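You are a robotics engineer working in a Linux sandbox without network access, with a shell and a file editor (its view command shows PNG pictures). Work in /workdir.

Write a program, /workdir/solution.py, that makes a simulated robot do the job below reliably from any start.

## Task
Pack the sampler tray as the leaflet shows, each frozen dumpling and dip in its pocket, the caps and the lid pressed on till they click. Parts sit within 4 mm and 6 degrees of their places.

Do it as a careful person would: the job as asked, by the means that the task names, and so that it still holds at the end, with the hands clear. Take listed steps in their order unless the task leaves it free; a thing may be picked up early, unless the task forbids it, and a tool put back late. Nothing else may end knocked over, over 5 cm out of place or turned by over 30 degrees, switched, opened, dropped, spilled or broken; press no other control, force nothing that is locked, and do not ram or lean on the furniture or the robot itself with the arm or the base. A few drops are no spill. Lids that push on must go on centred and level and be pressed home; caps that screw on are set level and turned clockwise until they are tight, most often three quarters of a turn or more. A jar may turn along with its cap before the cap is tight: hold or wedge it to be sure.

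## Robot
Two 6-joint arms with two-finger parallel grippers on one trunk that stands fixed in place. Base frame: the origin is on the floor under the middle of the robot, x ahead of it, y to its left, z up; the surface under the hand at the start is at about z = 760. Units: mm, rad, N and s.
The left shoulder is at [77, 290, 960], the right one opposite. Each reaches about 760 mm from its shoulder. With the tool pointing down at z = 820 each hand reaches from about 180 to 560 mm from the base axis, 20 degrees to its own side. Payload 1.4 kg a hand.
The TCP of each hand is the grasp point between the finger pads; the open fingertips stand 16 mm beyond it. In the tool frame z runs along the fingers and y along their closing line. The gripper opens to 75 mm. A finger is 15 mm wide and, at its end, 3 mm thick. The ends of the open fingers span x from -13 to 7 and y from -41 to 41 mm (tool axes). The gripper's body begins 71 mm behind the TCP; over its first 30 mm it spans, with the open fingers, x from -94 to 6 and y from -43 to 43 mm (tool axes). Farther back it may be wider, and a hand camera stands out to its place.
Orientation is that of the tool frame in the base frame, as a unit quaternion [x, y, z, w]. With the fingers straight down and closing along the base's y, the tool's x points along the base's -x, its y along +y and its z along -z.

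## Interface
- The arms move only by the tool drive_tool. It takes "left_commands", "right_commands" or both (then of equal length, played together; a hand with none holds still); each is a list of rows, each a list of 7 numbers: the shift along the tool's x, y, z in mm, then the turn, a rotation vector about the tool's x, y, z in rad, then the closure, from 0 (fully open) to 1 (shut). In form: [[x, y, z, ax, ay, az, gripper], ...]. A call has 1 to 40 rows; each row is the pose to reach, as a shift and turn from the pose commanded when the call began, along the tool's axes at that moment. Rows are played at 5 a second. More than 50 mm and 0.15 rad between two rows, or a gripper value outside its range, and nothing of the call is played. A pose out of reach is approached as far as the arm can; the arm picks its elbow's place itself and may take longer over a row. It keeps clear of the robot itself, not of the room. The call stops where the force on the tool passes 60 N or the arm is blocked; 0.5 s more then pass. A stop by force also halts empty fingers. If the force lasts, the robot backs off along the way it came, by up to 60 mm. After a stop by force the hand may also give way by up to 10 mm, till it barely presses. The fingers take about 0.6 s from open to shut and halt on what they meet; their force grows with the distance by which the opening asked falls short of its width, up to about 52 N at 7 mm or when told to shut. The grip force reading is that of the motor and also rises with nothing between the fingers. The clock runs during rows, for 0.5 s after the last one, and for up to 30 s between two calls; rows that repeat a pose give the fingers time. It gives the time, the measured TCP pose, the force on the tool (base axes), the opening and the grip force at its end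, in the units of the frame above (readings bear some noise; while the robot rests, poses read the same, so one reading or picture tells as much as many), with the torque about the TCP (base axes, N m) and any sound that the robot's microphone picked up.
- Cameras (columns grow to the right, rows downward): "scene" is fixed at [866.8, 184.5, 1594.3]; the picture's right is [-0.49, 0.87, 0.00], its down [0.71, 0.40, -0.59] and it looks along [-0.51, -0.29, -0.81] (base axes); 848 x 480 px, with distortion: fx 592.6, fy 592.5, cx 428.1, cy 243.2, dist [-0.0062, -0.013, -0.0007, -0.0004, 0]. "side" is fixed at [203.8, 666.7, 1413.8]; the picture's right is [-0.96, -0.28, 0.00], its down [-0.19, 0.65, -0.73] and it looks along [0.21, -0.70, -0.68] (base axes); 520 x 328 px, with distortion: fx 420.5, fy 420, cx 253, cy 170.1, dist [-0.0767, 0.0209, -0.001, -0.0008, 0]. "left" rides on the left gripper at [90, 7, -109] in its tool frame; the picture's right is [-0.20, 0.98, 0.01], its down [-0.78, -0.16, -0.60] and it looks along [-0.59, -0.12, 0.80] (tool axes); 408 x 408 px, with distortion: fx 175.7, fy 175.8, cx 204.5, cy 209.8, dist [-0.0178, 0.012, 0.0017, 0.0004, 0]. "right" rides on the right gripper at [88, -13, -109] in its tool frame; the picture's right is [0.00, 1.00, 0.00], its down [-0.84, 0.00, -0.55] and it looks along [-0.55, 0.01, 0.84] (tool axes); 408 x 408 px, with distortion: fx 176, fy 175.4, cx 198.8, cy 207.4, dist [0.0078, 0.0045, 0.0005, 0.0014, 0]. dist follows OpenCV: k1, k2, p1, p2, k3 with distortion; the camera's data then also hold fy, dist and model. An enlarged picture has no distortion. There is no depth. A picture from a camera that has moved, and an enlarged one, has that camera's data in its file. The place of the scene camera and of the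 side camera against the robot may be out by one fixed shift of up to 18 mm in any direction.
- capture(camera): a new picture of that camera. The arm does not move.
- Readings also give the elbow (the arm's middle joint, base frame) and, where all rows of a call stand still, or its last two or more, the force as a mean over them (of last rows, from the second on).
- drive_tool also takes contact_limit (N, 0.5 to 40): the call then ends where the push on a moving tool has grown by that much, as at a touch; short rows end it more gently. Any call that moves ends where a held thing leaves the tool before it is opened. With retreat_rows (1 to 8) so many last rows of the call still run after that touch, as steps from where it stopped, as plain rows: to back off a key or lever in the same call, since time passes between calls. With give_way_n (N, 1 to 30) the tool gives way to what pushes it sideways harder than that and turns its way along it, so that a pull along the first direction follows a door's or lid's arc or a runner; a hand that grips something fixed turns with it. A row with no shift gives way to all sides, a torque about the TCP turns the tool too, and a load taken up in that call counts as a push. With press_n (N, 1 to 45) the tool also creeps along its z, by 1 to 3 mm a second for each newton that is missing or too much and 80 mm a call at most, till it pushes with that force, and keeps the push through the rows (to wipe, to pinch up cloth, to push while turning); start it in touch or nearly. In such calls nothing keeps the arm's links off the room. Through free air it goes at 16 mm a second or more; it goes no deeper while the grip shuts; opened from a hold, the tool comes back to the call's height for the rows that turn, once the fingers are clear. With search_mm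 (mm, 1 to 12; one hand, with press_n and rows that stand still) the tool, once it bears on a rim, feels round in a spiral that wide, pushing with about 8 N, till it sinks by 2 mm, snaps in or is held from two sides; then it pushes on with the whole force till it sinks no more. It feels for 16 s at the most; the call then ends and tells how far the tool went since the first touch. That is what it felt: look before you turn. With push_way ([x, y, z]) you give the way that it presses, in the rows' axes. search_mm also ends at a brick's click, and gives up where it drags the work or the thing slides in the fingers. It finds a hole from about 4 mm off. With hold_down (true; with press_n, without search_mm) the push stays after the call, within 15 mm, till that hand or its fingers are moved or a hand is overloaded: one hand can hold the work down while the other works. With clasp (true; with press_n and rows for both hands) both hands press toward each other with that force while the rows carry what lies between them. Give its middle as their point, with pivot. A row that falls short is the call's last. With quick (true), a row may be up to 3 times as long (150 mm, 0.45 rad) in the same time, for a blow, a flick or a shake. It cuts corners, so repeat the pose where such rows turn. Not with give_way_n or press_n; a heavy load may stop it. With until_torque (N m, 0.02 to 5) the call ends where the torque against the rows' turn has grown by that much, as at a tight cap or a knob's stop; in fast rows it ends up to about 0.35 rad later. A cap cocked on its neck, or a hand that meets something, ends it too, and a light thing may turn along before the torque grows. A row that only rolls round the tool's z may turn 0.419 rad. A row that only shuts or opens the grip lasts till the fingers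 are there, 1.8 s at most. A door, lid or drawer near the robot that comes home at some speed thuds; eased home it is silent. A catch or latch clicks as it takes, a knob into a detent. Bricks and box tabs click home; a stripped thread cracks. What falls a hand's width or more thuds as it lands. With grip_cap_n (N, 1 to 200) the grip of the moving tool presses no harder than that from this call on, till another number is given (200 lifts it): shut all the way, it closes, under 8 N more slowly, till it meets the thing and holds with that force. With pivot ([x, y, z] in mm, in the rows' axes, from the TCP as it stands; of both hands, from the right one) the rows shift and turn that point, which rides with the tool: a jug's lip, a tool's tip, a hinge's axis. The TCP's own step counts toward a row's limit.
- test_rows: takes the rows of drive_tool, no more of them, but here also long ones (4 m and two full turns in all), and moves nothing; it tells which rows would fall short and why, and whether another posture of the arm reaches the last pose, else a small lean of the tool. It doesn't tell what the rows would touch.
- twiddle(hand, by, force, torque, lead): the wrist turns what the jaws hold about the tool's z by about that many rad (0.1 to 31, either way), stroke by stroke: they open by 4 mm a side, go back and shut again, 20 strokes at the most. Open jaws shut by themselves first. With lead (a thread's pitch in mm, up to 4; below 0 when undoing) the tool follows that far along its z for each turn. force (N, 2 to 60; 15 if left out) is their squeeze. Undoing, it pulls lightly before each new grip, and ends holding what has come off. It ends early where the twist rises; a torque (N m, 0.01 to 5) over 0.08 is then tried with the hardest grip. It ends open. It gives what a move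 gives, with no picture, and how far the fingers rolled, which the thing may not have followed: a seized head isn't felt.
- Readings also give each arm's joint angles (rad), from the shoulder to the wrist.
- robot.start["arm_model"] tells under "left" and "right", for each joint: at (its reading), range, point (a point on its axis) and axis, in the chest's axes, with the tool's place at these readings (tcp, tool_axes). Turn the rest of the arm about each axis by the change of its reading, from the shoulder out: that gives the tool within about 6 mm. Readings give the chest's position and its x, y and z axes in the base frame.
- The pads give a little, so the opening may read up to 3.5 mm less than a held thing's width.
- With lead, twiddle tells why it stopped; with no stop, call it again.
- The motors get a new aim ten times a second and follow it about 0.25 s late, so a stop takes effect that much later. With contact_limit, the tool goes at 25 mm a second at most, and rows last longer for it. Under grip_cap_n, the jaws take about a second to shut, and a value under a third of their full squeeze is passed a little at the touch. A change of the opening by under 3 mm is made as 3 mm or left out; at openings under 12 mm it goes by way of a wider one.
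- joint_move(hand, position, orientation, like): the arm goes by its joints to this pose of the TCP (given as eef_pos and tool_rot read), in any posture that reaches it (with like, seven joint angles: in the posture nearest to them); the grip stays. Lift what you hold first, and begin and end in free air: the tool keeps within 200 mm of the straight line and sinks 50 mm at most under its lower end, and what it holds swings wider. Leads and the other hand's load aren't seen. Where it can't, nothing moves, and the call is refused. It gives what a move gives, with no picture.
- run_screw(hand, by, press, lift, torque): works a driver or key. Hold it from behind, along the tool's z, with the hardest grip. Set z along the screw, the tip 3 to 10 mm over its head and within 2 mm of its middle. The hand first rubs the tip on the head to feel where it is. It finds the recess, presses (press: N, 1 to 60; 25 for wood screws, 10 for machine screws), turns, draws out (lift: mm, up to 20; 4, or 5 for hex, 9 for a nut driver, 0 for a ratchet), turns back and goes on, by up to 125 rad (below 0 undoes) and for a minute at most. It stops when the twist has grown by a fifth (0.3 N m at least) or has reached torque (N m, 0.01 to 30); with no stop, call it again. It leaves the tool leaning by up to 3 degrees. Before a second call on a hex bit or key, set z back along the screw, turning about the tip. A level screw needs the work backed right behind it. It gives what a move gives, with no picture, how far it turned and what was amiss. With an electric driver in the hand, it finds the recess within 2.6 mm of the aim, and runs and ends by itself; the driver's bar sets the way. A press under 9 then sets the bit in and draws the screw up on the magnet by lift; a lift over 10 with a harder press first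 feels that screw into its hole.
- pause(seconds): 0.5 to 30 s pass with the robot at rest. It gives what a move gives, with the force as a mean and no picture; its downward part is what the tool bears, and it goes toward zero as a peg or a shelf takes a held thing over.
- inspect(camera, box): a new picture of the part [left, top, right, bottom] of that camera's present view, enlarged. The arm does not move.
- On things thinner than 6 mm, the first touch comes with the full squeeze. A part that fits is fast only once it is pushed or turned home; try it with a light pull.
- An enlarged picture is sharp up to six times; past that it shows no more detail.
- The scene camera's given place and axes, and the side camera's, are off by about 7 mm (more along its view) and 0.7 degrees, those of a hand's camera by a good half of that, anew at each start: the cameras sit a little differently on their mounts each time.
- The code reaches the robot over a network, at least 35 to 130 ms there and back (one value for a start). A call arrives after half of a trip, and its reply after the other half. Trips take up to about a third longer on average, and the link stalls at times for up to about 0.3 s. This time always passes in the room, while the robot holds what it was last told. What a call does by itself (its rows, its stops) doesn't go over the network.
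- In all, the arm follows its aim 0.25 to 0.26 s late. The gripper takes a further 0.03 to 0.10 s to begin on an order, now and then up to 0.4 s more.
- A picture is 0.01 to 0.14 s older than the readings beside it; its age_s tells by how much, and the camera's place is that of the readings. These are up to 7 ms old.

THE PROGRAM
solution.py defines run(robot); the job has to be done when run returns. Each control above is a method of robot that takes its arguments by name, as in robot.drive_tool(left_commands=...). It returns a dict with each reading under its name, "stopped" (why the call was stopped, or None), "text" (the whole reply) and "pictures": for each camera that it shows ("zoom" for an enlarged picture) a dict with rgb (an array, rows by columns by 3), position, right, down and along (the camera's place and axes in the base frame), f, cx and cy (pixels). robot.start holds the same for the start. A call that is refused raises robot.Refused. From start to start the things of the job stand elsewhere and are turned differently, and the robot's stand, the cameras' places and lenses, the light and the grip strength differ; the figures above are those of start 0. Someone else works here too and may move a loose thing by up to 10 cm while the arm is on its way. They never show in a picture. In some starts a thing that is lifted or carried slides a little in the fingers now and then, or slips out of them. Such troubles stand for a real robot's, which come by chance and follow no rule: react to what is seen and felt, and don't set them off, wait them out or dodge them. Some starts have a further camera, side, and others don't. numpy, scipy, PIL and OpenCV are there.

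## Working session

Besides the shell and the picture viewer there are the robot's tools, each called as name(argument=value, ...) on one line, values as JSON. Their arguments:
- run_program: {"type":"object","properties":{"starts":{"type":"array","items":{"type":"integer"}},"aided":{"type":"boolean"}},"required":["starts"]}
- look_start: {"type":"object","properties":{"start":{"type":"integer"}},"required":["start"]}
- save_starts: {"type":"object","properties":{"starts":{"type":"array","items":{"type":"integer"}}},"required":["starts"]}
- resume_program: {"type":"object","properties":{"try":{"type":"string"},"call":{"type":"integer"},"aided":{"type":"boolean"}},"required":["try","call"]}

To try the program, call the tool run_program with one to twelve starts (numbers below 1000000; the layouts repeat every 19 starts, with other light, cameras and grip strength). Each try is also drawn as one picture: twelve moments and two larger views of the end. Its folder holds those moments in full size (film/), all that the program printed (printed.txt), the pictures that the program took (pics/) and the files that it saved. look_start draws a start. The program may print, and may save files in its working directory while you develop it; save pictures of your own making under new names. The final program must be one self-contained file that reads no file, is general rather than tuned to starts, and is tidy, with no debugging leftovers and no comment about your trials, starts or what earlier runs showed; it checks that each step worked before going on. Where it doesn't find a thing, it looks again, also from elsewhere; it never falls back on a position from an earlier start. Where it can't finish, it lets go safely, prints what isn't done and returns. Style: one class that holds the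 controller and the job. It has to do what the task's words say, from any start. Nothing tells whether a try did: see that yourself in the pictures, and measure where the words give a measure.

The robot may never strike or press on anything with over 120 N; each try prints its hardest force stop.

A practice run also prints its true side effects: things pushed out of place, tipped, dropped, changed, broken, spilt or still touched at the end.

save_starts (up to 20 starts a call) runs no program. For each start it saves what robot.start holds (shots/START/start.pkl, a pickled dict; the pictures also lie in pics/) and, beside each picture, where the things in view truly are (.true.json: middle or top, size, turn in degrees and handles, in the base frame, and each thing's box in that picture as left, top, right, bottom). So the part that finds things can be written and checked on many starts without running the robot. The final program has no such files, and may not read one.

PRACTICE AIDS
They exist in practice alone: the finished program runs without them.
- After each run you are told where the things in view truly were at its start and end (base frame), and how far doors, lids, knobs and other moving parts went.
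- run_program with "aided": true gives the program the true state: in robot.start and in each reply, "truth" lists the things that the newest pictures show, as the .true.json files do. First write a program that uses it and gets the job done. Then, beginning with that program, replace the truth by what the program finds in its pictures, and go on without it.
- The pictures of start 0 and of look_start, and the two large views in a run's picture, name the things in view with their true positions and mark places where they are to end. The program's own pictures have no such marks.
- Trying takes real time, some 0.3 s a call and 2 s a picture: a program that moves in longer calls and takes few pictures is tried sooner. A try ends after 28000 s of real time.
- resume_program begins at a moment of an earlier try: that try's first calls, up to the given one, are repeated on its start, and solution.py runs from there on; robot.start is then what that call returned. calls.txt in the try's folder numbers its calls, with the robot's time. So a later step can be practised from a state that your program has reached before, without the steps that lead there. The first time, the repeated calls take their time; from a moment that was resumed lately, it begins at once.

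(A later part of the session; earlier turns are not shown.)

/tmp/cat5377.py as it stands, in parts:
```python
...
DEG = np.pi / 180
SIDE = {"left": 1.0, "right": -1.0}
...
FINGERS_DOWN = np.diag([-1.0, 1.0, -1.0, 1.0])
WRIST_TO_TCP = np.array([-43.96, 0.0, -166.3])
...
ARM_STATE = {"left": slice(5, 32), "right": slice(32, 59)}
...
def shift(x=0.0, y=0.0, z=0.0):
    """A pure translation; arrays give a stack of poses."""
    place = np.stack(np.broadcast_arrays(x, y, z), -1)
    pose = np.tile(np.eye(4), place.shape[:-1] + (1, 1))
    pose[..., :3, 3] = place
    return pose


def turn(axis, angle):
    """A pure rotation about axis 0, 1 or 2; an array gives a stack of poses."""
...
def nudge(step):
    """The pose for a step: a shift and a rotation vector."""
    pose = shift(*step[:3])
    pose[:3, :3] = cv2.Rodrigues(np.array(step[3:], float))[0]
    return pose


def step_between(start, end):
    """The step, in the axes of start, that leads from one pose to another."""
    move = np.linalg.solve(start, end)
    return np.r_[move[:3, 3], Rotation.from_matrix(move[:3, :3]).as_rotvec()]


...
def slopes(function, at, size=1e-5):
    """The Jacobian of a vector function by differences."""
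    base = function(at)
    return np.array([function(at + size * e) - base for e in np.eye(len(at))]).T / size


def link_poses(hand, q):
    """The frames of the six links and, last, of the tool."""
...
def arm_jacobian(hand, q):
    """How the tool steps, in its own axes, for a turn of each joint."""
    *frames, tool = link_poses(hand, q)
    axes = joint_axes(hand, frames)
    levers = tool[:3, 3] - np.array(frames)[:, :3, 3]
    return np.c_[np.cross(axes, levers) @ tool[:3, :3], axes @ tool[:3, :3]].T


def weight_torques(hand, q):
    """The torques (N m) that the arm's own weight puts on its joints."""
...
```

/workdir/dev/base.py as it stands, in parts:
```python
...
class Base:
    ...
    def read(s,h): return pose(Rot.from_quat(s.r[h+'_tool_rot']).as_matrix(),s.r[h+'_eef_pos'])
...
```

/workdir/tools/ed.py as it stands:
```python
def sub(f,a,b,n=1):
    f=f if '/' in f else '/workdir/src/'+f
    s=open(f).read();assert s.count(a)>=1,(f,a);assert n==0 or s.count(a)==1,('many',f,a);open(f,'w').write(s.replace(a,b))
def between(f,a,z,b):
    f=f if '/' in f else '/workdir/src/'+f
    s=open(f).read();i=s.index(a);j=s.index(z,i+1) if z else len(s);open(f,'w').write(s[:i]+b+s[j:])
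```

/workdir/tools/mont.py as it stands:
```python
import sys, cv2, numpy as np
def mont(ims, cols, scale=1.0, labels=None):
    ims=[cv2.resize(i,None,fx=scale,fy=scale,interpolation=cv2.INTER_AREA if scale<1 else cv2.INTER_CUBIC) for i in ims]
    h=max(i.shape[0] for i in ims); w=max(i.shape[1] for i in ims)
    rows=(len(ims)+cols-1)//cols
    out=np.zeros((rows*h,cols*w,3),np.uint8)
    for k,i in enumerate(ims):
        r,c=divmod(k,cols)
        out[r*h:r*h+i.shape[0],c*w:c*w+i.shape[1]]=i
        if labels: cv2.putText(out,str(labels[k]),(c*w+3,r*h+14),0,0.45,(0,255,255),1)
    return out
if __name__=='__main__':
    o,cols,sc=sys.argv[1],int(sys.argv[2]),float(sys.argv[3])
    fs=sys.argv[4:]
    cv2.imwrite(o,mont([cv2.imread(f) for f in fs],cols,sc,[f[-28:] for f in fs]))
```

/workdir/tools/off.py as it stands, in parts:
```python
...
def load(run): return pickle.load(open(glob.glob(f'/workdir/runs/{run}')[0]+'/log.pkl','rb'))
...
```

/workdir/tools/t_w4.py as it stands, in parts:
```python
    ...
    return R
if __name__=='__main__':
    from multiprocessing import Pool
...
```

```bash
cd /workdir/tools && cat > t_kin4.py <<'E'
from off import *
from scipy.optimize import least_squares
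D=pickle.load(open('/tmp/kin3.pkl','rb'))
sig=np.r_[np.array([0.8,0.8,0.8,3.5,2,4]+[0.01,0.08,0.15,0.6,0.6,0.01]+[0.12]*6)*DEG,[3.5]*3,[.4*DEG]*3,2,4,2]
K=float(sys.argv[1]);verbose=sys.argv[2:]
for run,R in D.items():
  if verbose and run not in verbose: continue
  for h in SIDE:
    S=[s for s in R['S'] if s['h']==h]
    if len(S)<22: continue
    T0=R['S'][0]['T'];S=[s for s in S if abs(s['T']['yaw']-T0['yaw'])<.5]
    if len(S)<18: continue
    for s in S: s['tq']=weight_torques(h,s['q'])
    sc0=(T0['size'][0]+T0['size'][1])/401.3
    def res(x,full=0):
        e=x[5:]*sig;sc=sc0+x[4]*.004;r=[]
        for s in S:
            tool=shift(*e[24:])@link_poses(h,s['q']+e[:6]+e[6:12]*s['tq']+e[12:18]*s['way'])[-1];eye=tool@nudge(e[18:24])@s['mount']
            tray=shift(*(np.array(s['T']['centre'][:2])+x[:2]*.5),T0['foot_top_z'][1]+x[2]*.5)@turn(2,(T0['yaw']+x[3]*.4)*DEG)
            seen=s['seen'].copy();seen[:3,3]*=sc
            at=shift(*np.clip(np.linalg.solve(tray,tool)[:2,3],(-90,-50),(90,50)))
            d=step_between(tray@at,eye@seen@at);r.append(np.r_[tray[:3,:3]@d[:3],tray[:3,:3]@d[3:]/DEG])
        r=np.array(r)
        return r if full else np.r_[(r/[.7,.7,.7,.25,.25,.25]).ravel(),x[:5],x[5:]/K]
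    o=least_squares(res,np.zeros(32),loss='soft_l1',f_scale=3,max_nfev=12);r=res(o.x,1);e=o.x[5:]*sig
    print(run,h,len(S),'rms',np.sqrt((r**2).mean(0)),'off',(e[:6]/DEG).round(1),'sag',e[7:11]/DEG,'sh',e[24:].round(1),'mnt',e[18:21].round(0))
    if verbose:
        for s,a in zip(S,r): print(s['n'],(s['q']/DEG).round(),a.round(1),s['gap'])
E
python t_kin4.py 4 | tr -s ' '
```

```text
012_start37 left 26 rms [0.54 0.57 0.93 0.18 0.18 0.12] off [ 0.5 -0.8 1.3 -1.1 2.2 1.2] sag [ 0.05 -0.07 0.61 0.09] sh [-0.2 -1.3 -0.7] mnt [ 2. -0. 2.]
016_start19 left 26 rms [0.38 0.39 0.4 0.11 0.07 0.07] off [ 0.6 -1. 0.8 -0.8 2. 1. ] sag [ 0.07 -0.14 0.62 0.99] sh [-2.3 -1.5 -1.1] mnt [-0. 1. 1.]
016_start20 left 27 rms [0.41 0.37 0.39 0.11 0.08 0.11] off [ 0. -0.9 0.6 0.1 0.6 -2.4] sag [ 0.06 -0.03 0.33 0.46] sh [ 1.9 -2.3 -1.5] mnt [-6. 0. -4.]
016_start24 left 56 rms [1.14 0.66 1.75 0.2 0.27 0.14] off [-0.5 -3.8 0.3 -7.8 1.3 6.6] sag [ 0.22 0.92 -0.08 1.04] sh [-10.3 -3.6 13.2] mnt [-2. 7. 8.]
016_start26 right 40 rms [1.36 1.24 1.1 0.14 0.28 0.28] off [-0.9 -2.9 2.5 -5.4 1. -1.4] sag [ 0.14 0.05 -0.22 -0.3 ] sh [-10.6 9.7 -3.1] mnt [-5. 0. 1.]
016_start31 right 36 rms [1.3 0.8 0.92 0.11 0.15 0.26] off [-0.5 0.6 2.6 4.6 -0.3 -3.3] sag [ 0.05 -1.01 0.98 -0.34] sh [ 5.5 3. -7.4] mnt [ 0. -0. -0.]
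016_start33 right 31 rms [0.26 0.34 0.27 0.1 0.09 0.2 ] off [ 0.2 -0.6 0.5 2.2 -0.4 -0.9] sag [ 0.05 -0.07 0.45 -0.2 ] sh [ 9.5 -1.9 -2.9] mnt [ 2. -0. -7.]
016_start55 left 37 rms [0.47 0.61 0.71 0.13 0.13 0.15] off [-0.4 -1.1 0.7 -2.8 -1.4 -3.6] sag [ 0.08 0.07 0.64 -0.01] sh [-6.7 -0.4 0.2] mnt [ 0. -3. -1.]
```

```bash
cd /workdir/tools && cat > t_kin5.py <<'E'
from off import *
D=pickle.load(open('/tmp/kin3.pkl','rb'))
run,h=sys.argv[1:3];R=D[run];T0=R['S'][0]['T'];sc=(T0['size'][0]+T0['size'][1])/401.3
S=[s for s in R['S'] if s['h']==h];yaw=R['S'][14]['state'][3]
for s in S[::int(sys.argv[3])]:
    tray=shift(*s['T']['centre'][:2],T0['foot_top_z'][1])@turn(2,(s['T']['yaw'])*DEG)
    seen=s['seen'].copy();seen[:3,3]*=sc
    e=R['S'][-1]['state'][ARM_STATE[h]]
    true=tray@np.linalg.inv(nudge(e[18:24])@s['mount']@seen);read=link_poses(h,s['q'])[-1]
    d=step_between(read,true);A=turn(2,SIDE[h]*s['q'][0])[:3,:3]@read[:3,:3]
    dq=np.linalg.solve(arm_jacobian(h,s['q']),d)/DEG
    print(s['n'],(s['q']/DEG).round(),'arm-frame',(A@d[:3]).round(1),(A@d[3:]/DEG).round(1),'dq',dq.round(1),round(s['gap']))
E
python t_kin5.py 016_start26 right 1 | tr -s ' ' | head -28;python t_kin5.py 016_start24 left 2 | tr -s ' '
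```

```text
48 [ 5. 9. 94. 72. 82. 53.] arm-frame [-1.3 -0.7 2.8] [-1.2 -4.7 0.6] dq [ 0.5 -4.4 4. -4.3 1.1 -0.2] 75
50 [ 36. 28. 78. 57. 122. 28.] arm-frame [0.6 9.8 6.8] [-1.3 -4.2 0.3] dq [ 1.8 -3.8 4.8 -4.6 1.7 1.3] 75
52 [ 8. 42. 63. 69. 63. -53.] arm-frame [-0.3 2.6 3.3] [-1.2 -4.7 0.8] dq [ 0.8 -5.6 8.5 -7.6 1.2 -0.2] 75
54 [ 6. 2. 120. 32. 68. -32.] arm-frame [-2. 1.1 9.3] [-1.3 -4.6 0.5] dq [ 0.8 -4.6 3.7 -3.6 1.3 -0.3] 75
56 [ 10. 4. 104. 41. 80. 6.] arm-frame [-2.4 1.5 10. ] [-1.1 -4.6 0.1] dq [ 0.8 -4.5 3.9 -4. 1.3 -0. ] 75
58 [ 26. 11. 116. 33. 85. -43.] arm-frame [1. 5.6 8.5] [-1.2 -4.5 0.2] dq [ 1.6 -4. 3.9 -4.4 1.6 0.9] 75
60 [ 8. 43. 60. 67. 77. 26.] arm-frame [-2. 3.1 3.1] [-1.3 -4.7 0.8] dq [ 0.8 -6.1 9.5 -8. 1.2 -0.2] 75
62 [23. 39. 71. 58. 97. 22.] arm-frame [0.8 6.2 4.7] [-1.1 -4.3 0.4] dq [ 1.2 -4.6 6.9 -6.5 1.3 0.5] 75
220 [11. 69. 28. 78. 89. 92.] arm-frame [ 7.3 -1.6 -1.9] [-1.4 -4.9 0.6] dq [ 0.3 -11. 22.4 -16.3 1.4 -0.5] 26
222 [32. 9. 88. 75. 96. 31.] arm-frame [1.8 8.6 4. ] [-1.2 -4.5 0.5] dq [ 2.2 -3.8 3.3 -3.9 1.4 1.5] 26
224 [11. 70. 26. 79. 89. 92.] arm-frame [ 8.7 -3. -2.7] [-1.3 -4.5 0.6] dq [ 0.1 -10. 20.7 -15.2 1.3 -0.6] 26
226 [11. 68. 41. 67. 90. 94.] arm-frame [ 4.6 -2.2 -0.4] [-1.2 -4. 0.3] dq [ 0.1 -5.6 11.2 -9.7 1.2 -0.2] 26
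253 [11. 66. 36. 72. 88. 93.] arm-frame [ 5.7 -0.9 -1. ] [-1.3 -4.1 0.4] dq [ 0.3 -6.2 12.5 -10.4 1.3 -0.3] 26
256 [32. 9. 88. 75. 96. 31.] arm-frame [1.6 8.4 4. ] [-1.2 -4.5 0.5] dq [ 2.1 -3.8 3.4 -4. 1.4 1.5] 26
258 [11. 66. 35. 73. 89. 93.] arm-frame [ 5.9 -1.1 -0.7] [-1.4 -4.4 0.5] dq [ 0.3 -7. 14.1 -11.5 1.4 -0.3] 26
260 [11. 70. 37. 70. 89. 94.] arm-frame [ 5.7 -0.9 -1.7] [-1.2 -3.9 0.6] dq [ 0.3 -5.5 11.3 -9.7 1.1 -0.4] 26
272 [10. 71. 36. 70. 88. 93.] arm-frame [ 6.6 -1.5 -2.2] [-1.2 -4. 0.5] dq [ 0.2 -5.5 11.4 -9.9 1.1 -0.4] 25
284 [10. 71. 35. 70. 86. 92.] arm-frame [ 6.8 -1.7 -2. ] [-1.1 -4. 0.5] dq [ 0.1 -5.6 11.6 -10. 1.1 -0.4] 25
291 [ 9. 72. 34. 71. 84. 89.] arm-frame [ 6.9 -2.6 -3.1] [-1.3 -4. 0.4] dq [ 0.1 -5.6 11.7 -10.1 1.3 -0.3] 26
303 [ 9. 72. 34. 70. 83. 89.] arm-frame [ 7. -4.5 -2.9] [-1.2 -4. 0.2] dq [ -0.1 -5.7 11.9 -10.2 1.2 -0.4] 26
310 [ 6. 74. 34. 69. 74. 86.] arm-frame [ 6. -2.3 -4.8] [-1.4 -3.8 0.3] dq [ 0.1 -5.2 11.3 -9.8 1.4 -0.3] 25
343 [ 16. 66. 35. 71. 77. -78.] arm-frame [ 8.2 -1.8 -0.4] [-1.4 -3.9 0.3] dq [ 0.2 -4.9 10.2 -9.1 1.4 -0.2] 25
346 [32. 9. 88. 75. 96. 31.] arm-frame [2.4 8.5 4.1] [-1.2 -4.5 0.5] dq [ 2.2 -3.6 3.1 -3.9 1.4 1.5] 25
348 [ 16. 66. 35. 71. 77. -77.] arm-frame [ 8.4 -2. -0.3] [-1.4 -4. 0.1] dq [ 0.2 -5.3 10.8 -9.5 1.4 -0.1] 25
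350 [ 15. 69. 37. 68. 77. -78.] arm-frame [ 7.9 -1.5 -0.6] [-1.4 -3.9 0.3] dq [ 0.3 -4.8 10. -9. 1.4 -0.1] 25
362 [ 15. 69. 38. 67. 76. -77.] arm-frame [ 7.6 -1.6 -0.8] [-1.4 -3.9 0.1] dq [ 0.3 -4.8 10. -9.1 1.4 0. ] 25
374 [ 15. 68. 39. 65. 77. -77.] arm-frame [ 6.9 -1. -0.2] [-1.4 -4. 0.1] dq [ 0.3 -5. 10.3 -9.3 1.4 0.1] 25
386 [ 15. 68. 39. 66. 75. -77.] arm-frame [ 6.9 -1.3 -0.5] [-1.4 -3.9 -0.1] dq [ 0.3 -5. 10.3 -9.2 1.4 0.2] 25
17 [23. 50. 43. 82. 99. 61.] arm-frame [10.9 -4.2 -0.3] [ 0.9 -5.9 7.7] dq [ 0.7 -6.2 11.2 -9.5 1.5 8.4] 75
21 [ 35. 26. 77. 80. 108. 58.] arm-frame [ 6. -10.7 2.7] [ 1.8 -7.4 7.6] dq [ 1.8 -4.7 5.4 -5.1 1.5 9.9] 75
27 [ 5. 15. 115. 30. 76. 1.] arm-frame [-3.4 -1.2 9.2] [-1.7 -3.5 7.5] dq [-0.4 -5.5 5.9 -5.7 0.8 7.5] 75
31 [-6. 44. 59. 83. 72. 6.] arm-frame [ 0.3 2.4 -1.6] [ 1.4 -3.1 7.4] dq [-0.9 -6.6 10.5 -9.2 0.6 7. ] 75
35 [12. 25. 98. 48. 82. 49.] arm-frame [ 1.9 -2.1 5.5] [-0.2 -4.5 7.7] dq [ 0.1 -5.5 7. -7. 0.9 7.8] 75
39 [ 22. -17. 141. 24. 66. -55.] arm-frame [-9.3 -3.4 11.3] [-2.7 -2. 6.6] dq [ 1. -6.7 3.6 -2.4 1.7 8.6] 75
187 [ 20. 63. 40. 58. 79. -27.] arm-frame [ 3. -0.3 -0.6] [-1.4 -2.7 8. ] dq [ -0.2 -5.9 12.3 -10.6 1.1 8. ] 25
202 [ 20. 66. 38. 60. 78. -30.] arm-frame [ 3.5 -1.3 -2.5] [-1. -2.4 7.8] dq [ -0. -5.5 11.8 -10.3 1.2 8. ] 38
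229 [ 21. 63. 50. 48. 81. -27.] arm-frame [ 0.4 -1.5 1.8] [-1.6 -3. 7.9] dq [-0.1 -5.3 10.6 -9.6 1. 8. ] 25
254 [ 26. 67. 40. 72. 91. -21.] arm-frame [ 4.2 -2.1 -5.3] [ 0.9 -4.4 8.2] dq [ -0.1 -5.5 11.5 -10.2 1. 8.1] 25
278 [ 27. 52. 62. 72. 83. -24.] arm-frame [-1. -5.4 -1.3] [ 2.1 -4.1 8. ] dq [ 0.4 -5.9 9.9 -9.2 1.2 8.6] 25
287 [ 26. 54. 56. 75. 83. -25.] arm-frame [ 0.6 -5.9 -2.4] [ 1.9 -4. 7.7] dq [ 0.5 -5.7 10. -9.4 1.1 8.3] 25
297 [ 26. 58. 53. 76. 83. -23.] arm-frame [ 1.9 -4.1 -3.5] [ 2. -3.8 8. ] dq [ 0.1 -5.2 9.6 -9.2 0.9 8.4] 37
311 [ 27. 43. 88. 41. 85. -21.] arm-frame [-2.9 -7.4 4.7] [ 0.1 -4.5 7.8] dq [ 0.7 -5.1 7.9 -8. 1.4 8.5] 25
318 [ 27. 42. 89. 40. 85. -22.] arm-frame [-3.1 -7.6 5. ] [ 0.1 -4.4 7.9] dq [ 0.8 -5. 7.7 -7.8 1.4 8.5] 25
340 [ 19. 63. 39. 70. 80. -28.] arm-frame [ 3.7 0.3 -2.4] [ 0.3 -3.1 8.3] dq [ -0.2 -6.3 12.7 -10.8 1.3 8.1] 25
344 [ 19. 62. 50. 61. 80. -28.] arm-frame [ 1.3 -0.9 -0.5] [ 0.2 -3.2 8. ] dq [-0.1 -5.5 10.7 -9.7 1.1 7.9] 25
351 [ 19. 63. 49. 62. 80. -28.] arm-frame [ 1.2 -2. -2.2] [ 0.2 -3.1 7.8] dq [ -0. -5.5 11. -10. 1. 7.8] 25
373 [ 22. 46. 70. 62. 83. -25.] arm-frame [-3.3 -3.3 2.7] [ 0.6 -4.1 7.9] dq [ 0.1 -5.9 9.3 -8.4 0.9 8. ] 25
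381 [ 21. 47. 68. 64. 83. -25.] arm-frame [-3.7 -5.8 2.5] [ 1.2 -4.3 7.8] dq [ 0.5 -6.3 10. -8.9 1.2 8.3] 25
402 [ 20. 50. 66. 64. 80. -27.] arm-frame [-3.1 -4.9 1.8] [ 1.1 -3.7 7.6] dq [ 0.4 -6.1 10.1 -9.1 1.1 8.1] 25
409 [ 20. 52. 70. 56. 80. -27.] arm-frame [-3.9 -4.6 3.2] [ 1.1 -3.8 7.8] dq [ 0.4 -6.3 10.4 -9.5 1.3 8.3] 25
434 [ 20. 49. 67. 63. 80. -27.] arm-frame [-3.7 -5.1 2.1] [ 1. -3.7 7.8] dq [ 0.4 -6.2 10.1 -9.1 1.1 8.2] 25
441 [ 20. 51. 72. 55. 80. -27.] arm-frame [-4. -3.2 2.8] [ 0.9 -3.7 7.8] dq [ 0.1 -5.9 9.9 -9.1 1.1 8.1] 25
484 [ 30. 62. 43. 62. 86. -17.] arm-frame [ 3.5 -3.7 -0.9] [-0.7 -3.6 8.2] dq [ 0.1 -5.6 11.2 -9.8 1.2 8.2] 25
498 [ 30. 63. 43. 61. 85. -18.] arm-frame [ 3.2 -6.1 -1.6] [-0.6 -3.6 7.9] dq [ 0.4 -5.7 11.6 -10.2 1.3 8.3] 38
548 [ 25. 65. 35. 64. 82. -22.] arm-frame [ 5.2 -0.9 -2.7] [-1. -3. 8.1] dq [ -0.1 -5.8 12.3 -10.6 1.2 8. ] 25
605 [ 23. 65. 38. 48. 79. -22.] arm-frame [ 2.3 -3.6 0.7] [-2.7 -2.5 7.1] dq [ 0.1 -6.1 13. -10.9 1.1 7.8] 31
```

```bash
cd /workdir/tools && cat > t_kin6.py <<'E'
from off import *
D=pickle.load(open('/tmp/kin3.pkl','rb'))
G=dict(off=np.array([3,3,3,5,3,5])*DEG,sag=np.array([.01,.08,.15,.6,.6,.01])*DEG,back=np.full(6,.12*DEG),mnt=np.r_[[3.5]*3,[.4*DEG]*3],sh=np.full(3,15.),
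 gain=np.full(6,.03),brot=np.full(2,1.5*DEG),link=np.full(5,6.),bigsag=np.array([.01,.5,1,2,2,.01])*DEG,quad=np.full(6,.03),field=np.full(9,.03),tilt=np.full(6,1*DEG),rotq=np.full(3,2*DEG),dist=np.full(1,3.))
BASE=['off','sag','back','mnt','sh']
def fk(h,s,p):
    g=lambda k:p.get(k,0*G[k]);q0=np.array([15,35,80,60,90,0])*DEG
    q=s['q']+g('off')+(g('sag')+g('bigsag'))*s['tq']+g('back')*s['way']+g('gain')*(s['q']-q0)+g('quad')*(s['q']-q0)**2;side=SIDE[h];l=g('link');t=g('tilt')
    T=shift(60,300*side,960)@nudge(np.r_[g('sh'),g('brot'),0])@turn(2,-side*q[0])@nudge([20+l[0],l[4],0,t[0],0,0])@turn(1,q[1])@nudge([0,0,264+l[1],t[1],0,t[2]])@turn(1,q[2]-np.pi/2)@nudge([245+l[2],0,60,t[3],0,t[4]])@turn(1,q[3]-np.pi/2)@nudge([0,0,-74.04-l[3],0,0,t[5]])@turn(0,side*(q[4]-np.pi/2))@turn(2,side*q[5])@shift(*WRIST_TO_TCP)@FINGERS_DOWN
    T[:3,3]+=g('field').reshape(3,3)@(T[:3,3]-(450,0,880))
    return T@nudge(np.r_[0,0,0,g('rotq')])
def fit(R,h,S,keys):
    T0=R['S'][0]['T'];sc0=(T0['size'][0]+T0['size'][1])/401.3;sig=np.concatenate([G[k] for k in keys]);cut=np.cumsum([len(G[k]) for k in keys])[:-1]
    def res(x):
        p=dict(zip(keys,np.split(x[5:]*sig,cut)));sc=sc0+x[4]*.004;r=[]
        for s in S:
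            tool=fk(h,s,p);eye=tool@nudge(p['mnt'])@s['mount']
            tray=shift(*(np.array(s['T']['centre'][:2])+x[:2]*.5),T0['foot_top_z'][1]+x[2]*.5)@turn(2,(T0['yaw']+x[3]*.4)*DEG)
            seen=s['seen'].copy();seen[:3,3]*=sc
            at=s.setdefault('at',shift(*np.clip(np.linalg.solve(tray,tool)[:2,3],(-90,-50),(90,50))))
            M=np.linalg.solve(tray@at,eye@seen@at);r.append(np.r_[tray[:3,:3]@M[:3,3],tray[:3,:3]@cv2.Rodrigues(M[:3,:3])[0].ravel()/DEG])
        return np.array(r)
    W=np.array([.6,.6,.6,.2,.2,.2]);x=np.zeros(5+len(sig))
    for it in range(3):
        J=slopes(lambda x:(res(x)/W).ravel(),x);x=x-np.linalg.solve(J.T@J+np.eye(len(x)),J.T@(res(x)/W).ravel()+x)
    r=res(x);return ((r/W)**2).sum()+x@x+np.linalg.slogdet(J.T@J+np.eye(len(x)))[1],r,dict(zip(keys,np.split(x[5:]*sig,cut)))
def sets(least=14):
  for run,R in D.items():
   for h in SIDE:
    T0=R['S'][0]['T'];S=[s for s in R['S'] if s['h']==h and abs(s['T']['yaw']-T0['yaw'])<.5 and np.abs(np.subtract(s['T']['centre'],T0['centre'])).max()<1.5 and s['shown']>.25 and link_poses(h,s['q'])[-1][2,3]>T0['foot_top_z'][1]+45]
    for s in S: s['tq']=weight_torques(h,s['q'])
    if len(S)>=least: yield run,R,h,S
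if __name__=='__main__':
  for run,R,h,S in sets():
    c,r,p=fit(R,h,S,BASE);print(run,h,len(S),'%.0f'%c,'rms',np.sqrt((r**2).mean(0)),'off',(p['off']/DEG).round(1),'sh',p['sh'].round(1))
    print('    ',{k:round(fit(R,h,S,BASE+[k])[0]-c) for k in G if k not in BASE+['dist']},flush=True)
E
time python t_kin6.py | tr -s ' '
```

```text
012_start37 left 19 253 rms [0.51 0.57 0.97 0.19 0.2 0.11] off [ 0.4 -0.7 1.1 -1.2 2.2 1.1] sh [-1.4 -1.6 0.2]
 {'gain': 12, 'brot': -18, 'link': 5, 'bigsag': 8, 'quad': -1, 'field': -4, 'tilt': 20, 'rotq': 7}
016_start19 left 19 166 rms [0.41 0.41 0.31 0.1 0.08 0.08] off [ 0.4 -1. 0.1 -0.8 2. 0.9] sh [-3.1 -2.2 -2.2]
 {'gain': 21, 'brot': -5, 'link': 9, 'bigsag': 7, 'quad': 23, 'field': 18, 'tilt': 12, 'rotq': 6}
016_start19 right 15 194 rms [0.3 0.7 0.53 0.14 0.12 0.2 ] off [-0.3 -1.1 -1. 1.6 0.8 -1.4] sh [ 5.1 3.5 -3.5]
 {'gain': 18, 'brot': -21, 'link': 5, 'bigsag': 4, 'quad': 10, 'field': 6, 'tilt': 15, 'rotq': 6}
016_start20 left 21 177 rms [0.41 0.37 0.37 0.11 0.08 0.1 ] off [ 0. -0.7 0.3 0.2 0.6 -2.4] sh [ 1.8 -2.4 -2.1]
 {'gain': 24, 'brot': -9, 'link': 9, 'bigsag': 11, 'quad': 21, 'field': 17, 'tilt': 14, 'rotq': 6}
016_start24 left 42 961 rms [1.25 0.59 1.77 0.21 0.3 0.15] off [-0.6 -3.6 1. -7.3 1.4 6.5] sh [-10.9 -4.3 11.1]
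 {'gain': -73, 'brot': -56, 'link': -312, 'bigsag': -26, 'quad': -93, 'field': -243, 'tilt': -19, 'rotq': 5}
016_start26 right 17 532 rms [1.7 1.3 1.29 0.13 0.29 0.18] off [-0.2 -2.5 2.3 -5.6 1.2 -1. ] sh [-11.7 3.9 3.4]
 {'gain': -3, 'brot': -15, 'link': -62, 'bigsag': 7, 'quad': -164, 'field': -137, 'tilt': -69, 'rotq': 5}
016_start31 right 18 369 rms [1.36 0.95 0.92 0.1 0.17 0.21] off [-0.4 0.5 0.5 4.5 -0.3 -3.1] sh [ 5.9 2.6 -6.7]
 {'gain': -45, 'brot': -5, 'link': -21, 'bigsag': -17, 'quad': -103, 'field': -57, 'tilt': -20, 'rotq': 7}
016_start53 left 15 374 rms [1.81 0.9 0.75 0.16 0.25 0.13] off [ 0.6 2. -3.3 3.2 3.4 2.3] sh [4.3 1.9 6.4]
 {'gain': -39, 'brot': -24, 'link': -109, 'bigsag': 0, 'quad': -53, 'field': -107, 'tilt': -67, 'rotq': 6}
016_start53 right 14 163 rms [0.4 0.61 0.51 0.08 0.05 0.16] off [-0.3 -0.2 -0.8 2.4 -0.3 1. ] sh [ 5.8 -1.3 -4.1]
 {'gain': 14, 'brot': 4, 'link': 6, 'bigsag': 9, 'quad': 12, 'field': 20, 'tilt': 13, 'rotq': 6}
016_start55 left 27 261 rms [0.48 0.66 0.71 0.14 0.13 0.14] off [-0.6 -1.1 0.7 -2.8 -1.3 -3.7] sh [-7.8 -0.9 0.5]
 {'gain': 8, 'brot': -86, 'link': -2, 'bigsag': 8, 'quad': -2, 'field': -41, 'tilt': -22, 'rotq': 6}
016_start55 right 15 165 rms [0.37 0.4 0.44 0.12 0.12 0.13] off [ 1.3 -0.5 0.7 1.3 4.1 0.4] sh [ 8.6 2.3 -2.1]
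 {'gain': 20, 'brot': -2, 'link': 5, 'bigsag': 9, 'quad': 18, 'field': 12, 'tilt': 13, 'rotq': 5}
real	0m51.193s
user	0m50.969s
sys	0m0.035s
```

```bash
cd /workdir/tools && python - <<'E'
from ed import *
f='/workdir/tools/t_kin6.py'
s=open(f).read()
s=s.replace("dist=np.full(1,3.))","wx=np.full(2,15.),tcprot=np.full(6,4*DEG),basrot=np.full(3,4*DEG),upper=np.full(2,10.))")
s=s.replace("BASE=['off','sag','back','mnt','sh']","BASE=['off','sag','back','mnt','sh','brot']+sys.argv[1:]")
s=s.replace("nudge([0,0,-74.04-l[3]","nudge([*g('wx'),-74.04-l[3]")
s=s.replace("    return T@nudge(np.r_[0,0,0,g('rotq')])","    return T@nudge(np.r_[0,0,0,g('rotq')+s['J'][3:]@g('tcprot')+g('basrot')@T[:3,:3]])")
s=s.replace("s['tq']=weight_torques(h,s['q'])","s['tq']=weight_torques(h,s['q']);s['J']=arm_jacobian(h,s['q'])")
s=s.replace("'sh',p['sh'].round(1))","'sh',p['sh'].round(1),'brot',p['brot']/DEG,[p[k]/(DEG if G[k][0]<1 else 1) for k in sys.argv[1:]])")
open(f,'w').write(s)
E
time python t_kin6.py | tr -s ' '
```

```text
012_start37 left 19 234 rms [0.44 0.61 0.8 0.16 0.17 0.09] off [ 0.5 0.5 1. -1.6 1.9 1.3] sh [-1.1 -0.5 1.9] brot [-0.22 -0.75] []
 {'gain': 17, 'link': -1, 'bigsag': 8, 'quad': 12, 'field': 10, 'tilt': 13, 'rotq': 7, 'wx': 6, 'tcprot': 14, 'basrot': 14, 'upper': 0}
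016_start19 left 19 161 rms [0.36 0.33 0.22 0.08 0.06 0.06] off [ 0.5 -0.4 -0. -0.8 1.7 1. ] sh [-3. -1.2 -2.2] brot [ 0.16 -0.49] []
 {'gain': 23, 'link': 12, 'bigsag': 9, 'quad': 23, 'field': 26, 'tilt': 19, 'rotq': 6, 'wx': 9, 'tcprot': 17, 'basrot': 16, 'upper': 0}
016_start19 right 15 173 rms [0.3 0.58 0.23 0.09 0.09 0.16] off [-0.1 0.1 -0.2 1.4 0.3 -1.2] sh [ 5.5 2.3 -3.5] brot [-0.01 -1.16] []
 {'gain': 19, 'link': 9, 'bigsag': 7, 'quad': 17, 'field': 23, 'tilt': 19, 'rotq': 6, 'wx': 9, 'tcprot': 16, 'basrot': 14, 'upper': 0}
016_start20 left 21 168 rms [0.33 0.29 0.26 0.08 0.04 0.09] off [ 0.1 -0.2 -0.1 0.1 0.2 -2.3] sh [ 1.7 -1.7 -1.5] brot [ 0.23 -0.57] []
 {'gain': 23, 'link': 12, 'bigsag': 9, 'quad': 21, 'field': 28, 'tilt': 21, 'rotq': 6, 'wx': 8, 'tcprot': 17, 'basrot': 16, 'upper': 0}
016_start24 left 42 905 rms [1.15 0.58 1.74 0.16 0.27 0.14] off [-0.5 -2.3 1. -7.3 1. 6.6] sh [-11.1 -3.8 11.1] brot [ 0.01 -1.26] []
 {'gain': -87, 'link': -271, 'bigsag': -46, 'quad': -84, 'field': -208, 'tilt': -1, 'rotq': 4, 'wx': -5, 'tcprot': -18, 'basrot': -24, 'upper': 0}
016_start26 right 17 517 rms [1.6 1.28 1.27 0.11 0.28 0.18] off [ 0.1 -2.8 2.3 -5.8 0.8 -0.6] sh [-11.3 1.3 4.4] brot [-0.66 0.21] []
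 {'gain': -18, 'link': -48, 'bigsag': 2, 'quad': -146, 'field': -120, 'tilt': -59, 'rotq': 5, 'wx': -3, 'tcprot': 0, 'basrot': 12, 'upper': 0}
016_start31 right 18 364 rms [1.3 0.89 0.93 0.1 0.16 0.21] off [-0.3 1.8 0.3 4.5 -0.4 -2.9] sh [ 5.8 1.8 -7.5] brot [ 0.31 -1.03] []
 {'gain': -39, 'link': -11, 'bigsag': -15, 'quad': -99, 'field': -48, 'tilt': -22, 'rotq': 7, 'wx': 1, 'tcprot': -13, 'basrot': -9, 'upper': 0}
016_start53 left 15 350 rms [1.52 0.96 0.75 0.14 0.29 0.14] off [ 0.6 4.2 -3.4 3.3 3.6 2.1] sh [3.4 2.1 4.3] brot [-1.45 -1.29] []
 {'gain': -11, 'link': -85, 'bigsag': 4, 'quad': -34, 'field': -83, 'tilt': -62, 'rotq': 6, 'wx': -82, 'tcprot': -5, 'basrot': 0, 'upper': 0}
016_start53 right 14 167 rms [0.4 0.56 0.53 0.07 0.05 0.15] off [-0.3 0.6 -0.9 2.4 -0.4 1. ] sh [ 5.8 -1.5 -4.8] brot [ 0.07 -0.62] []
 {'gain': 13, 'link': 7, 'bigsag': 8, 'quad': 10, 'field': 17, 'tilt': 13, 'rotq': 6, 'wx': 8, 'tcprot': 14, 'basrot': 9, 'upper': 0}
016_start55 left 27 175 rms [0.27 0.34 0.25 0.05 0.07 0.1 ] off [-0.5 0.1 0.5 -2.7 -2.1 -3.5] sh [-8. 0.6 0.7] brot [ 0.27 -1.07] []
 {'gain': 23, 'link': 13, 'bigsag': 10, 'quad': 22, 'field': 30, 'tilt': 22, 'rotq': 6, 'wx': 10, 'tcprot': 16, 'basrot': 16, 'upper': 0}
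016_start55 right 15 163 rms [0.35 0.3 0.28 0.09 0.1 0.15] off [1.4 0.2 0.8 1.2 3.8 0.5] sh [ 8.6 1.8 -1.7] brot [ 0.07 -0.62] []
 {'gain': 17, 'link': 9, 'bigsag': 9, 'quad': 19, 'field': 18, 'tilt': 15, 'rotq': 5, 'wx': 8, 'tcprot': 14, 'basrot': 13, 'upper': 0}
real	1m14.267s
user	1m13.998s
sys	0m0.073s
```

```bash
cd /workdir/tools && cat > t_kin7.py <<'E'
from t_kin6 import *
G['off'][:3]=.8*DEG
for run,R,h,S in sets():
    if run[-2:] not in('24','31','53') or (run[-2:],h)==('53','right'): continue
    A=[s for s in S if s['q'][2]>56*DEG]
    c,r,p=fit(R,h,A,BASE);print(run,h,len(A),'%.0f'%c,'rms',np.sqrt((r**2).mean(0)),'off',(p['off']/DEG).round(1),'sh',p['sh'].round(1),p['brot']/DEG,p['mnt'][:3])
    c,r,p=fit(R,h,S,BASE)
    for s,a in sorted(zip(S,r),key=lambda t:t[0]['q'][2])[::1+(len(S)>30)]: print(s['n'],(s['q']/DEG).round(),link_poses(h,s['q'])[-1][:3,3].round(),a.round(1),s['sup'],s['shown'],round(s['gap']))
E
python t_kin7.py | tr -s ' '
```

```text
016_start24 left 23 221 rms [0.58 0.44 0.59 0.09 0.14 0.11] off [-0. 0.1 0.6 -5.3 1.2 7.1] sh [-19.3 2.9 3.1] [-0.14 -1.24] [-0.85 7.11 2.37]
266 [ 26. 69. 29. 81. 91. -20.] [496. 103. 835.] [-2.9 0.1 4.5 -0.3 -0.2 -0.1] 0.91 0.75 37
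548 [ 25. 65. 35. 64. 82. -22.] [545. 70. 841.] [-1.3 -0.8 1.4 0. -0.1 -0.1] 0.96 0.5 25
202 [ 20. 66. 38. 60. 78. -30.] [566. 99. 825.] [-1. -0.2 2. -0.1 -0.2 -0.1] 0.9 0.58 38
482 [ 29. 63. 39. 64. 85. -18.] [521. 41. 848.] [-0.4 -1.2 0.6 0.1 -0. -0.2] 0.96 0.48 25
615 [ 23. 67. 39. 47. 80. -22.] [596. 57. 820.] [ 0.3 0.2 -0.2 0.1 -0.1 0.1] 0.89 0.39 44
17 [23. 50. 43. 82. 99. 61.] [488. 106. 929.] [ 1.3 -0.4 3.1 0.2 0. -0. ] 0.95 1.0 75
484 [ 30. 62. 43. 62. 86. -17.] [510. 40. 833.] [-0.4 0. -0.5 0.2 0. -0.1] 0.9 0.46 25
227 [ 21. 62. 45. 56. 80. -27.] [562. 102. 826.] [-1. 0.3 -0.2 0.1 0.1 -0.1] 0.93 0.46 25
297 [ 26. 58. 53. 76. 83. -23.] [438. 108. 830.] [-1. 0.5 0.5 -0. -0.1 -0. ] 0.87 0.64 37
283 [ 26. 54. 56. 75. 83. -25.] [437. 110. 849.] [-1.5 0. -0.6 0. 0.2 0. ] 0.93 0.6 25
512 [ 17. 52. 59. 68. 83. -31.] [484. 171. 846.] [ 0.2 1.1 -1. 0.1 0.1 0.2] 0.87 0.55 25
19 [ 37. 37. 63. 81. 86. -43.] [386. 78. 947.] [ 2.6 -1.2 0.2 -0. 0.6 0.1] 0.89 1.0 75
407 [ 20. 49. 66. 64. 80. -27.] [462. 141. 843.] [ 0.5 0.2 -2.1 0.1 0.4 0.2] 0.92 0.62 25
434 [ 20. 49. 67. 63. 80. -27.] [461. 142. 836.] [ 1. 0. -1.8 0. 0.3 0.1] 0.92 0.62 25
381 [ 21. 47. 68. 64. 83. -25.] [454. 145. 845.] [ 0.9 -0. -2.7 -0.1 0.5 0.1] 0.93 0.61 25
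373 [ 22. 46. 70. 62. 83. -25.] [455. 142. 844.] [ 1.4 0.1 -2.4 0.1 0.2 0.2] 0.94 0.62 25
316 [ 27. 38. 85. 48. 85. -21.] [431. 112. 837.] [-0.1 0.8 -2.2 0. 0.3 -0. ] 0.94 0.68 25
328 [ 27. 39. 87. 46. 85. -21.] [430. 110. 827.] [ 0.9 0.3 -0.6 -0. 0.1 -0. ] 0.9 0.77 38
33 [ 23. 10. 98. 62. 73. -54.] [362. 156. 957.] [ 1. -1. -0.7 -0.1 -0.3 0.2] 0.94 1.0 75
25 [ 27. 14. 111. 29. 74. -34.] [397. 106. 892.] [-0.4 1.2 -0.4 0. -0.2 0. ] 0.92 1.0 75
45 [ 29. 11. 116. 23. 81. -19.] [394. 106. 890.] [ 0.5 0.7 -0.1 -0.2 -0.3 0.1] 0.96 1.0 75
016_start31 right 8 118 rms [0.17 0.45 0.26 0.06 0.06 0.07] off [-0.4 0.3 0.2 2.9 -0.6 -2.9] sh [11.8 3.1 -3.7] [-0.21 -0.62] [-1.16 1.24 0.39]
276 [ 14. 69. 28. 80. 90. 110.] [ 582. -131. 850.] [ 2.3 -0.4 0.7 0.1 0. -0.1] 0.98 0.5 25
510 [ 16. 70. 29. 73. 78. 113.] [587. -75. 850.] [ 1.7 0.9 1.3 -0. -0.2 0. ] 0.94 0.77 38
335 [ 14. 68. 31. 79. 90. 110.] [ 574. -133. 840.] [ 0.7 0.8 0.6 -0. -0.1 -0. ] 0.88 0.66 38
274 [ 14. 67. 32. 79. 90. 110.] [ 574. -130. 846.] [ 0.6 -0.3 0.4 -0. -0.2 0.1] 0.96 0.51 25
486 [ 16. 67. 33. 73. 79. 113.] [581. -78. 856.] [ 0.5 -0.4 0.9 0.1 -0.1 -0. ] 0.97 0.65 25
599 [15. 58. 33. 77. 76. 55.] [535. -98. 923.] [-0. -1.6 0. 0. -0.1 -0.4] 0.95 0.85 75
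52 [22. 61. 35. 65. 87. 45.] [550. -54. 884.] [ 0.2 -2.1 -0.1 -0.2 -0. -0. ] 0.95 0.96 75
562 [ 24. 57. 51. 50. 57. -53.] [540. -18. 855.] [-1. 0.7 -0.7 0.1 0.1 -0. ] 0.94 0.38 25
589 [ 26. 56. 52. 50. 63. -54.] [536. -18. 853.] [-0.5 0.6 -1. 0.1 -0. -0.6] 0.92 0.41 25
381 [ 25. 55. 53. 59. 74. -58.] [530. -76. 848.] [-1.8 0.4 -1.3 -0.1 0.2 0. ] 0.92 0.53 25
42 [ 6. 30. 72. 75. 57. -55.] [ 445. -200. 961.] [-1.3 -0.4 -1.5 0. 0.3 0.2] 0.92 0.99 75
50 [ 7. 33. 82. 52. 78. 47.] [ 482. -181. 903.] [-1.7 -0.5 -1.4 0. 0.3 0.2] 0.92 1.0 75
40 [13. 14. 91. 61. 83. 66.] [ 415. -158. 978.] [-0.6 0.4 0.3 0.2 -0. 0.3] 0.97 1.0 75
44 [ 1. 18. 92. 36. 57. -55.] [ 522. -237. 973.] [ 0.5 -0.1 0.3 0.1 0.1 0.1] 0.87 1.0 75
46 [ 32. 25. 94. 32. 108. 60.] [471. -60. 909.] [-2.2 -0.1 -1.2 -0.1 0.2 0.1] 0.96 0.99 75
48 [ 39. 11. 115. 23. 98. -15.] [383. -85. 895.] [ 1.4 1.4 1.2 -0. -0.1 0. ] 0.97 0.97 75
54 [ 30. 1. 118. 32. 110. 72.] [ 393. -128. 933.] [-0.9 -0.5 0.6 -0.1 0.2 -0. ] 0.96 1.0 75
56 [ 24. 2. 125. 23. 79. -35.] [ 378. -150. 898.] [2.3 1.5 0.9 0. 0.1 0.1] 0.88 0.95 75
016_start53 left 5 100 rms [0.17 0.2 0.17 0.03 0.07 0.06] off [0.4 0.2 0.1 3.4 2.8 2.3] sh [10.2 -5. -5.4] [-0.18 -1.09] [-2.14 0.25 1.66]
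264 [ 33. 73. 29. 34. 61. -44.] [ 594. -103. 860.] [ 2.1 -0.9 0.1 -0.1 -0.3 -0. ] 0.89 0.71 38
233 [ 33. 76. 31. 31. 63. -43.] [ 592. -100. 819.] [ 1. 0.6 0.1 -0. -0.2 0. ] 0.93 0.46 26
231 [ 33. 72. 31. 35. 63. -42.] [586. -95. 846.] [ 1.8 0.7 0.1 0.1 -0.4 0.1] 0.93 0.53 26
281 [ 32. 68. 31. 55. 65. -46.] [540. -48. 849.] [ 2. -1.3 0.9 -0.2 -0.2 -0.2] 0.93 0.63 25
291 [ 32. 67. 36. 51. 64. -45.] [541. -48. 843.] [-0.1 -1.8 -0.4 -0.1 -0.1 -0.2] 0.93 0.81 38
337 [ 28. 66. 37. 45. 61. -45.] [578. -34. 861.] [ 0.6 -0.7 -0.8 -0.1 -0.1 -0.2] 0.93 0.55 25
25 [ 37. 53. 39. 57. 77. -58.] [527. -51. 943.] [-1.3 1.9 -2. 0.1 0. -0. ] 0.93 0.93 75
29 [ 45. 51. 40. 76. 84. -54.] [423. -43. 941.] [-2.1 1.1 -0.6 0.1 0.1 -0.2] 0.91 0.97 75
17 [ 47. 41. 46. 58. 108. 46.] [ 447. -88. 1015.] [-0.3 1.1 -0.3 -0.1 0.2 0.1] 0.97 1.0 75
15 [ 53. 54. 48. 53. 121. 63.] [ 445. -117. 894.] [-0.7 0.7 0.5 0. -0.2 -0.1] 0.95 1.0 75
19 [ 52. 45. 59. 55. 93. -23.] [395. -84. 908.] [-2.5 0.4 1.2 0. 0.1 -0. ] 0.98 0.9 75
27 [38. 40. 77. 34. 99. 43.] [471. -26. 875.] [-1.3 -0.1 -0.4 0.1 0.3 0.1] 0.92 0.98 75
23 [40. 37. 83. 24. 88. 19.] [451. -61. 886.] [-1.9 -0.5 0.2 0.1 0.2 0.2] 0.94 0.98 75
11 [33. 6. 91. 72. 98. 32.] [ 320. 130. 1010.] [ 2.9 -1.3 0.4 0.2 0.2 -0.2] 0.96 0.74 75
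21 [ 33. 8. 129. -18. 69. -31.] [428. 21. 939.] [-0.3 0. 1. -0. 0.5 0.3] 0.88 0.98 75
```

```bash
cd /workdir/tools && cat > t_kin8.py <<'E'
import t_kin6
from t_kin6 import *
G['off'][:3]=.8*DEG
L=load('016_start26');w=0
for e in L['log']:
    if e['kind']=='move':
        r=e['r'];d=link_poses('right',np.delete(r['right_joint angles'],2))[-1][:3,3]-r['right_eef_pos'];w=max(w,np.abs(d).max())
print('fk vs tcp',w);del L
old=t_kin6.fk
def fk2(h,s,p):
    if s.get('key')!=(LAM,RW):
        W=np.array([1,1,1,RW,RW,RW]);J=s['J']*W[:,None];R=link_poses(h,s['q'])[-1][:3,:3]
        s['M']=J.T@np.linalg.solve(J@J.T+LAM**2*np.eye(6),np.r_[R.T,np.zeros((3,3))]);s['key']=LAM,RW
    return old(h,s,{**p,'sh':np.zeros(3),'off':p['off']+s['M']@p['sh']})
t_kin6.fk=fk2
A=[x for x in sets() if (x[0][-2:],x[2]) in(('24','left'),('26','right'),('31','right'),('53','left'),('55','left'))]
for LAM,RW in product((25,40,60),(150,400,1000)):
    o=[fit(R,h,S,BASE) for run,R,h,S in A];print(LAM,RW,[round(x[0]) for x in o],round(sum(x[0] for x in o)),flush=True)
E
time python t_kin8.py | tr -s ' '
```

```text
fk vs tcp 1.0243798743144907
25 150 [995, 627, 381, 369, 193] 2565
25 400 [939, 532, 259, 245, 173] 2148
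25 1000 [931, 511, 225, 211, 171] 2049
40 150 [1024, 649, 394, 363, 205] 2636
40 400 [931, 523, 277, 268, 184] 2184
40 1000 [908, 484, 227, 213, 183] 2016
60 150 [1050, 666, 402, 358, 210] 2686
60 400 [932, 534, 297, 281, 195] 2239
60 1000 [887, 485, 241, 225, 197] 2035
real	0m28.078s
user	0m27.891s
sys	0m0.095s
```

```bash
cd /workdir/tools && cat > t_kin8.py <<'E'
import t_kin6
from t_kin6 import *
G['off'][:3]=.8*DEG
old=t_kin6.fk
def M(h,q):
    W=np.array([1,1,1,RW,RW,RW]);J=arm_jacobian(h,q)*W[:,None];R=link_poses(h,q)[-1][:3,:3]
    return J.T@np.linalg.solve(J@J.T+LAM**2*np.eye(6),np.r_[R.T,np.zeros((3,3))])
def lim(d): return d*min(1,C/(np.abs(d).max()+1e-9))
def fk2(h,s,p):
    key=(LAM,RW,C,IMP,tuple(p['sh'].round(0)) if IMP else 0)
    if s.get('key')!=key:
        s['M']=M(h,s['q']);s['key']=key;d=0
        for _ in range(5*bool(IMP)): d=.3*d+.7*lim(s['M']@p['sh']);s['M']=M(h,s['q']+IMP*d)
    return old(h,s,{**p,'sh':np.zeros(3),'off':p['off']+lim(s['M']@p['sh'])})
t_kin6.fk=fk2
A=[x for x in sets() if (x[0][-2:],x[2]) in(('24','left'),('26','right'),('31','right'),('53','left'),('55','left'))]
RW=1000
if __name__=='__main__':
 for LAM,C,IMP in product((10,35),(.08,.12,.16),(0,1)):
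    o=[fit(R,h,S,BASE) for run,R,h,S in A];print(LAM,C,IMP,[round(x[0]) for x in o],round(sum(x[0] for x in o)),flush=True)
E
sed -i 's/for it in range(3)/for it in range(4)/' t_kin6.py; time python t_kin8.py | tr -s ' '
```

```text
10 0.08 0 [416, 260, 304, 248, 175] 1403
10 0.08 1 [419, 263, 260, 251, 175] 1367
10 0.12 0 [496, 228, 266, 228, 171] 1389
10 0.12 1 [918, 238, 224, 230, 170] 1780
10 0.16 0 [943, 215, 293, 211, 169] 1832
10 0.16 1 [918, 281, 213, 218, 170] 1799
35 0.08 0 [577, 407, 518, 241, 179] 1921
35 0.08 1 [572, 317, 276, 236, 179] 1580
35 0.12 0 [915, 315, 240, 221, 179] 1869
35 0.12 1 [888, 339, 228, 220, 179] 1853
35 0.16 0 [915, 322, 260, 217, 179] 1892
35 0.16 1 [888, 486, 215, 212, 179] 1981
real	0m53.858s
user	0m53.575s
sys	0m0.045s
```

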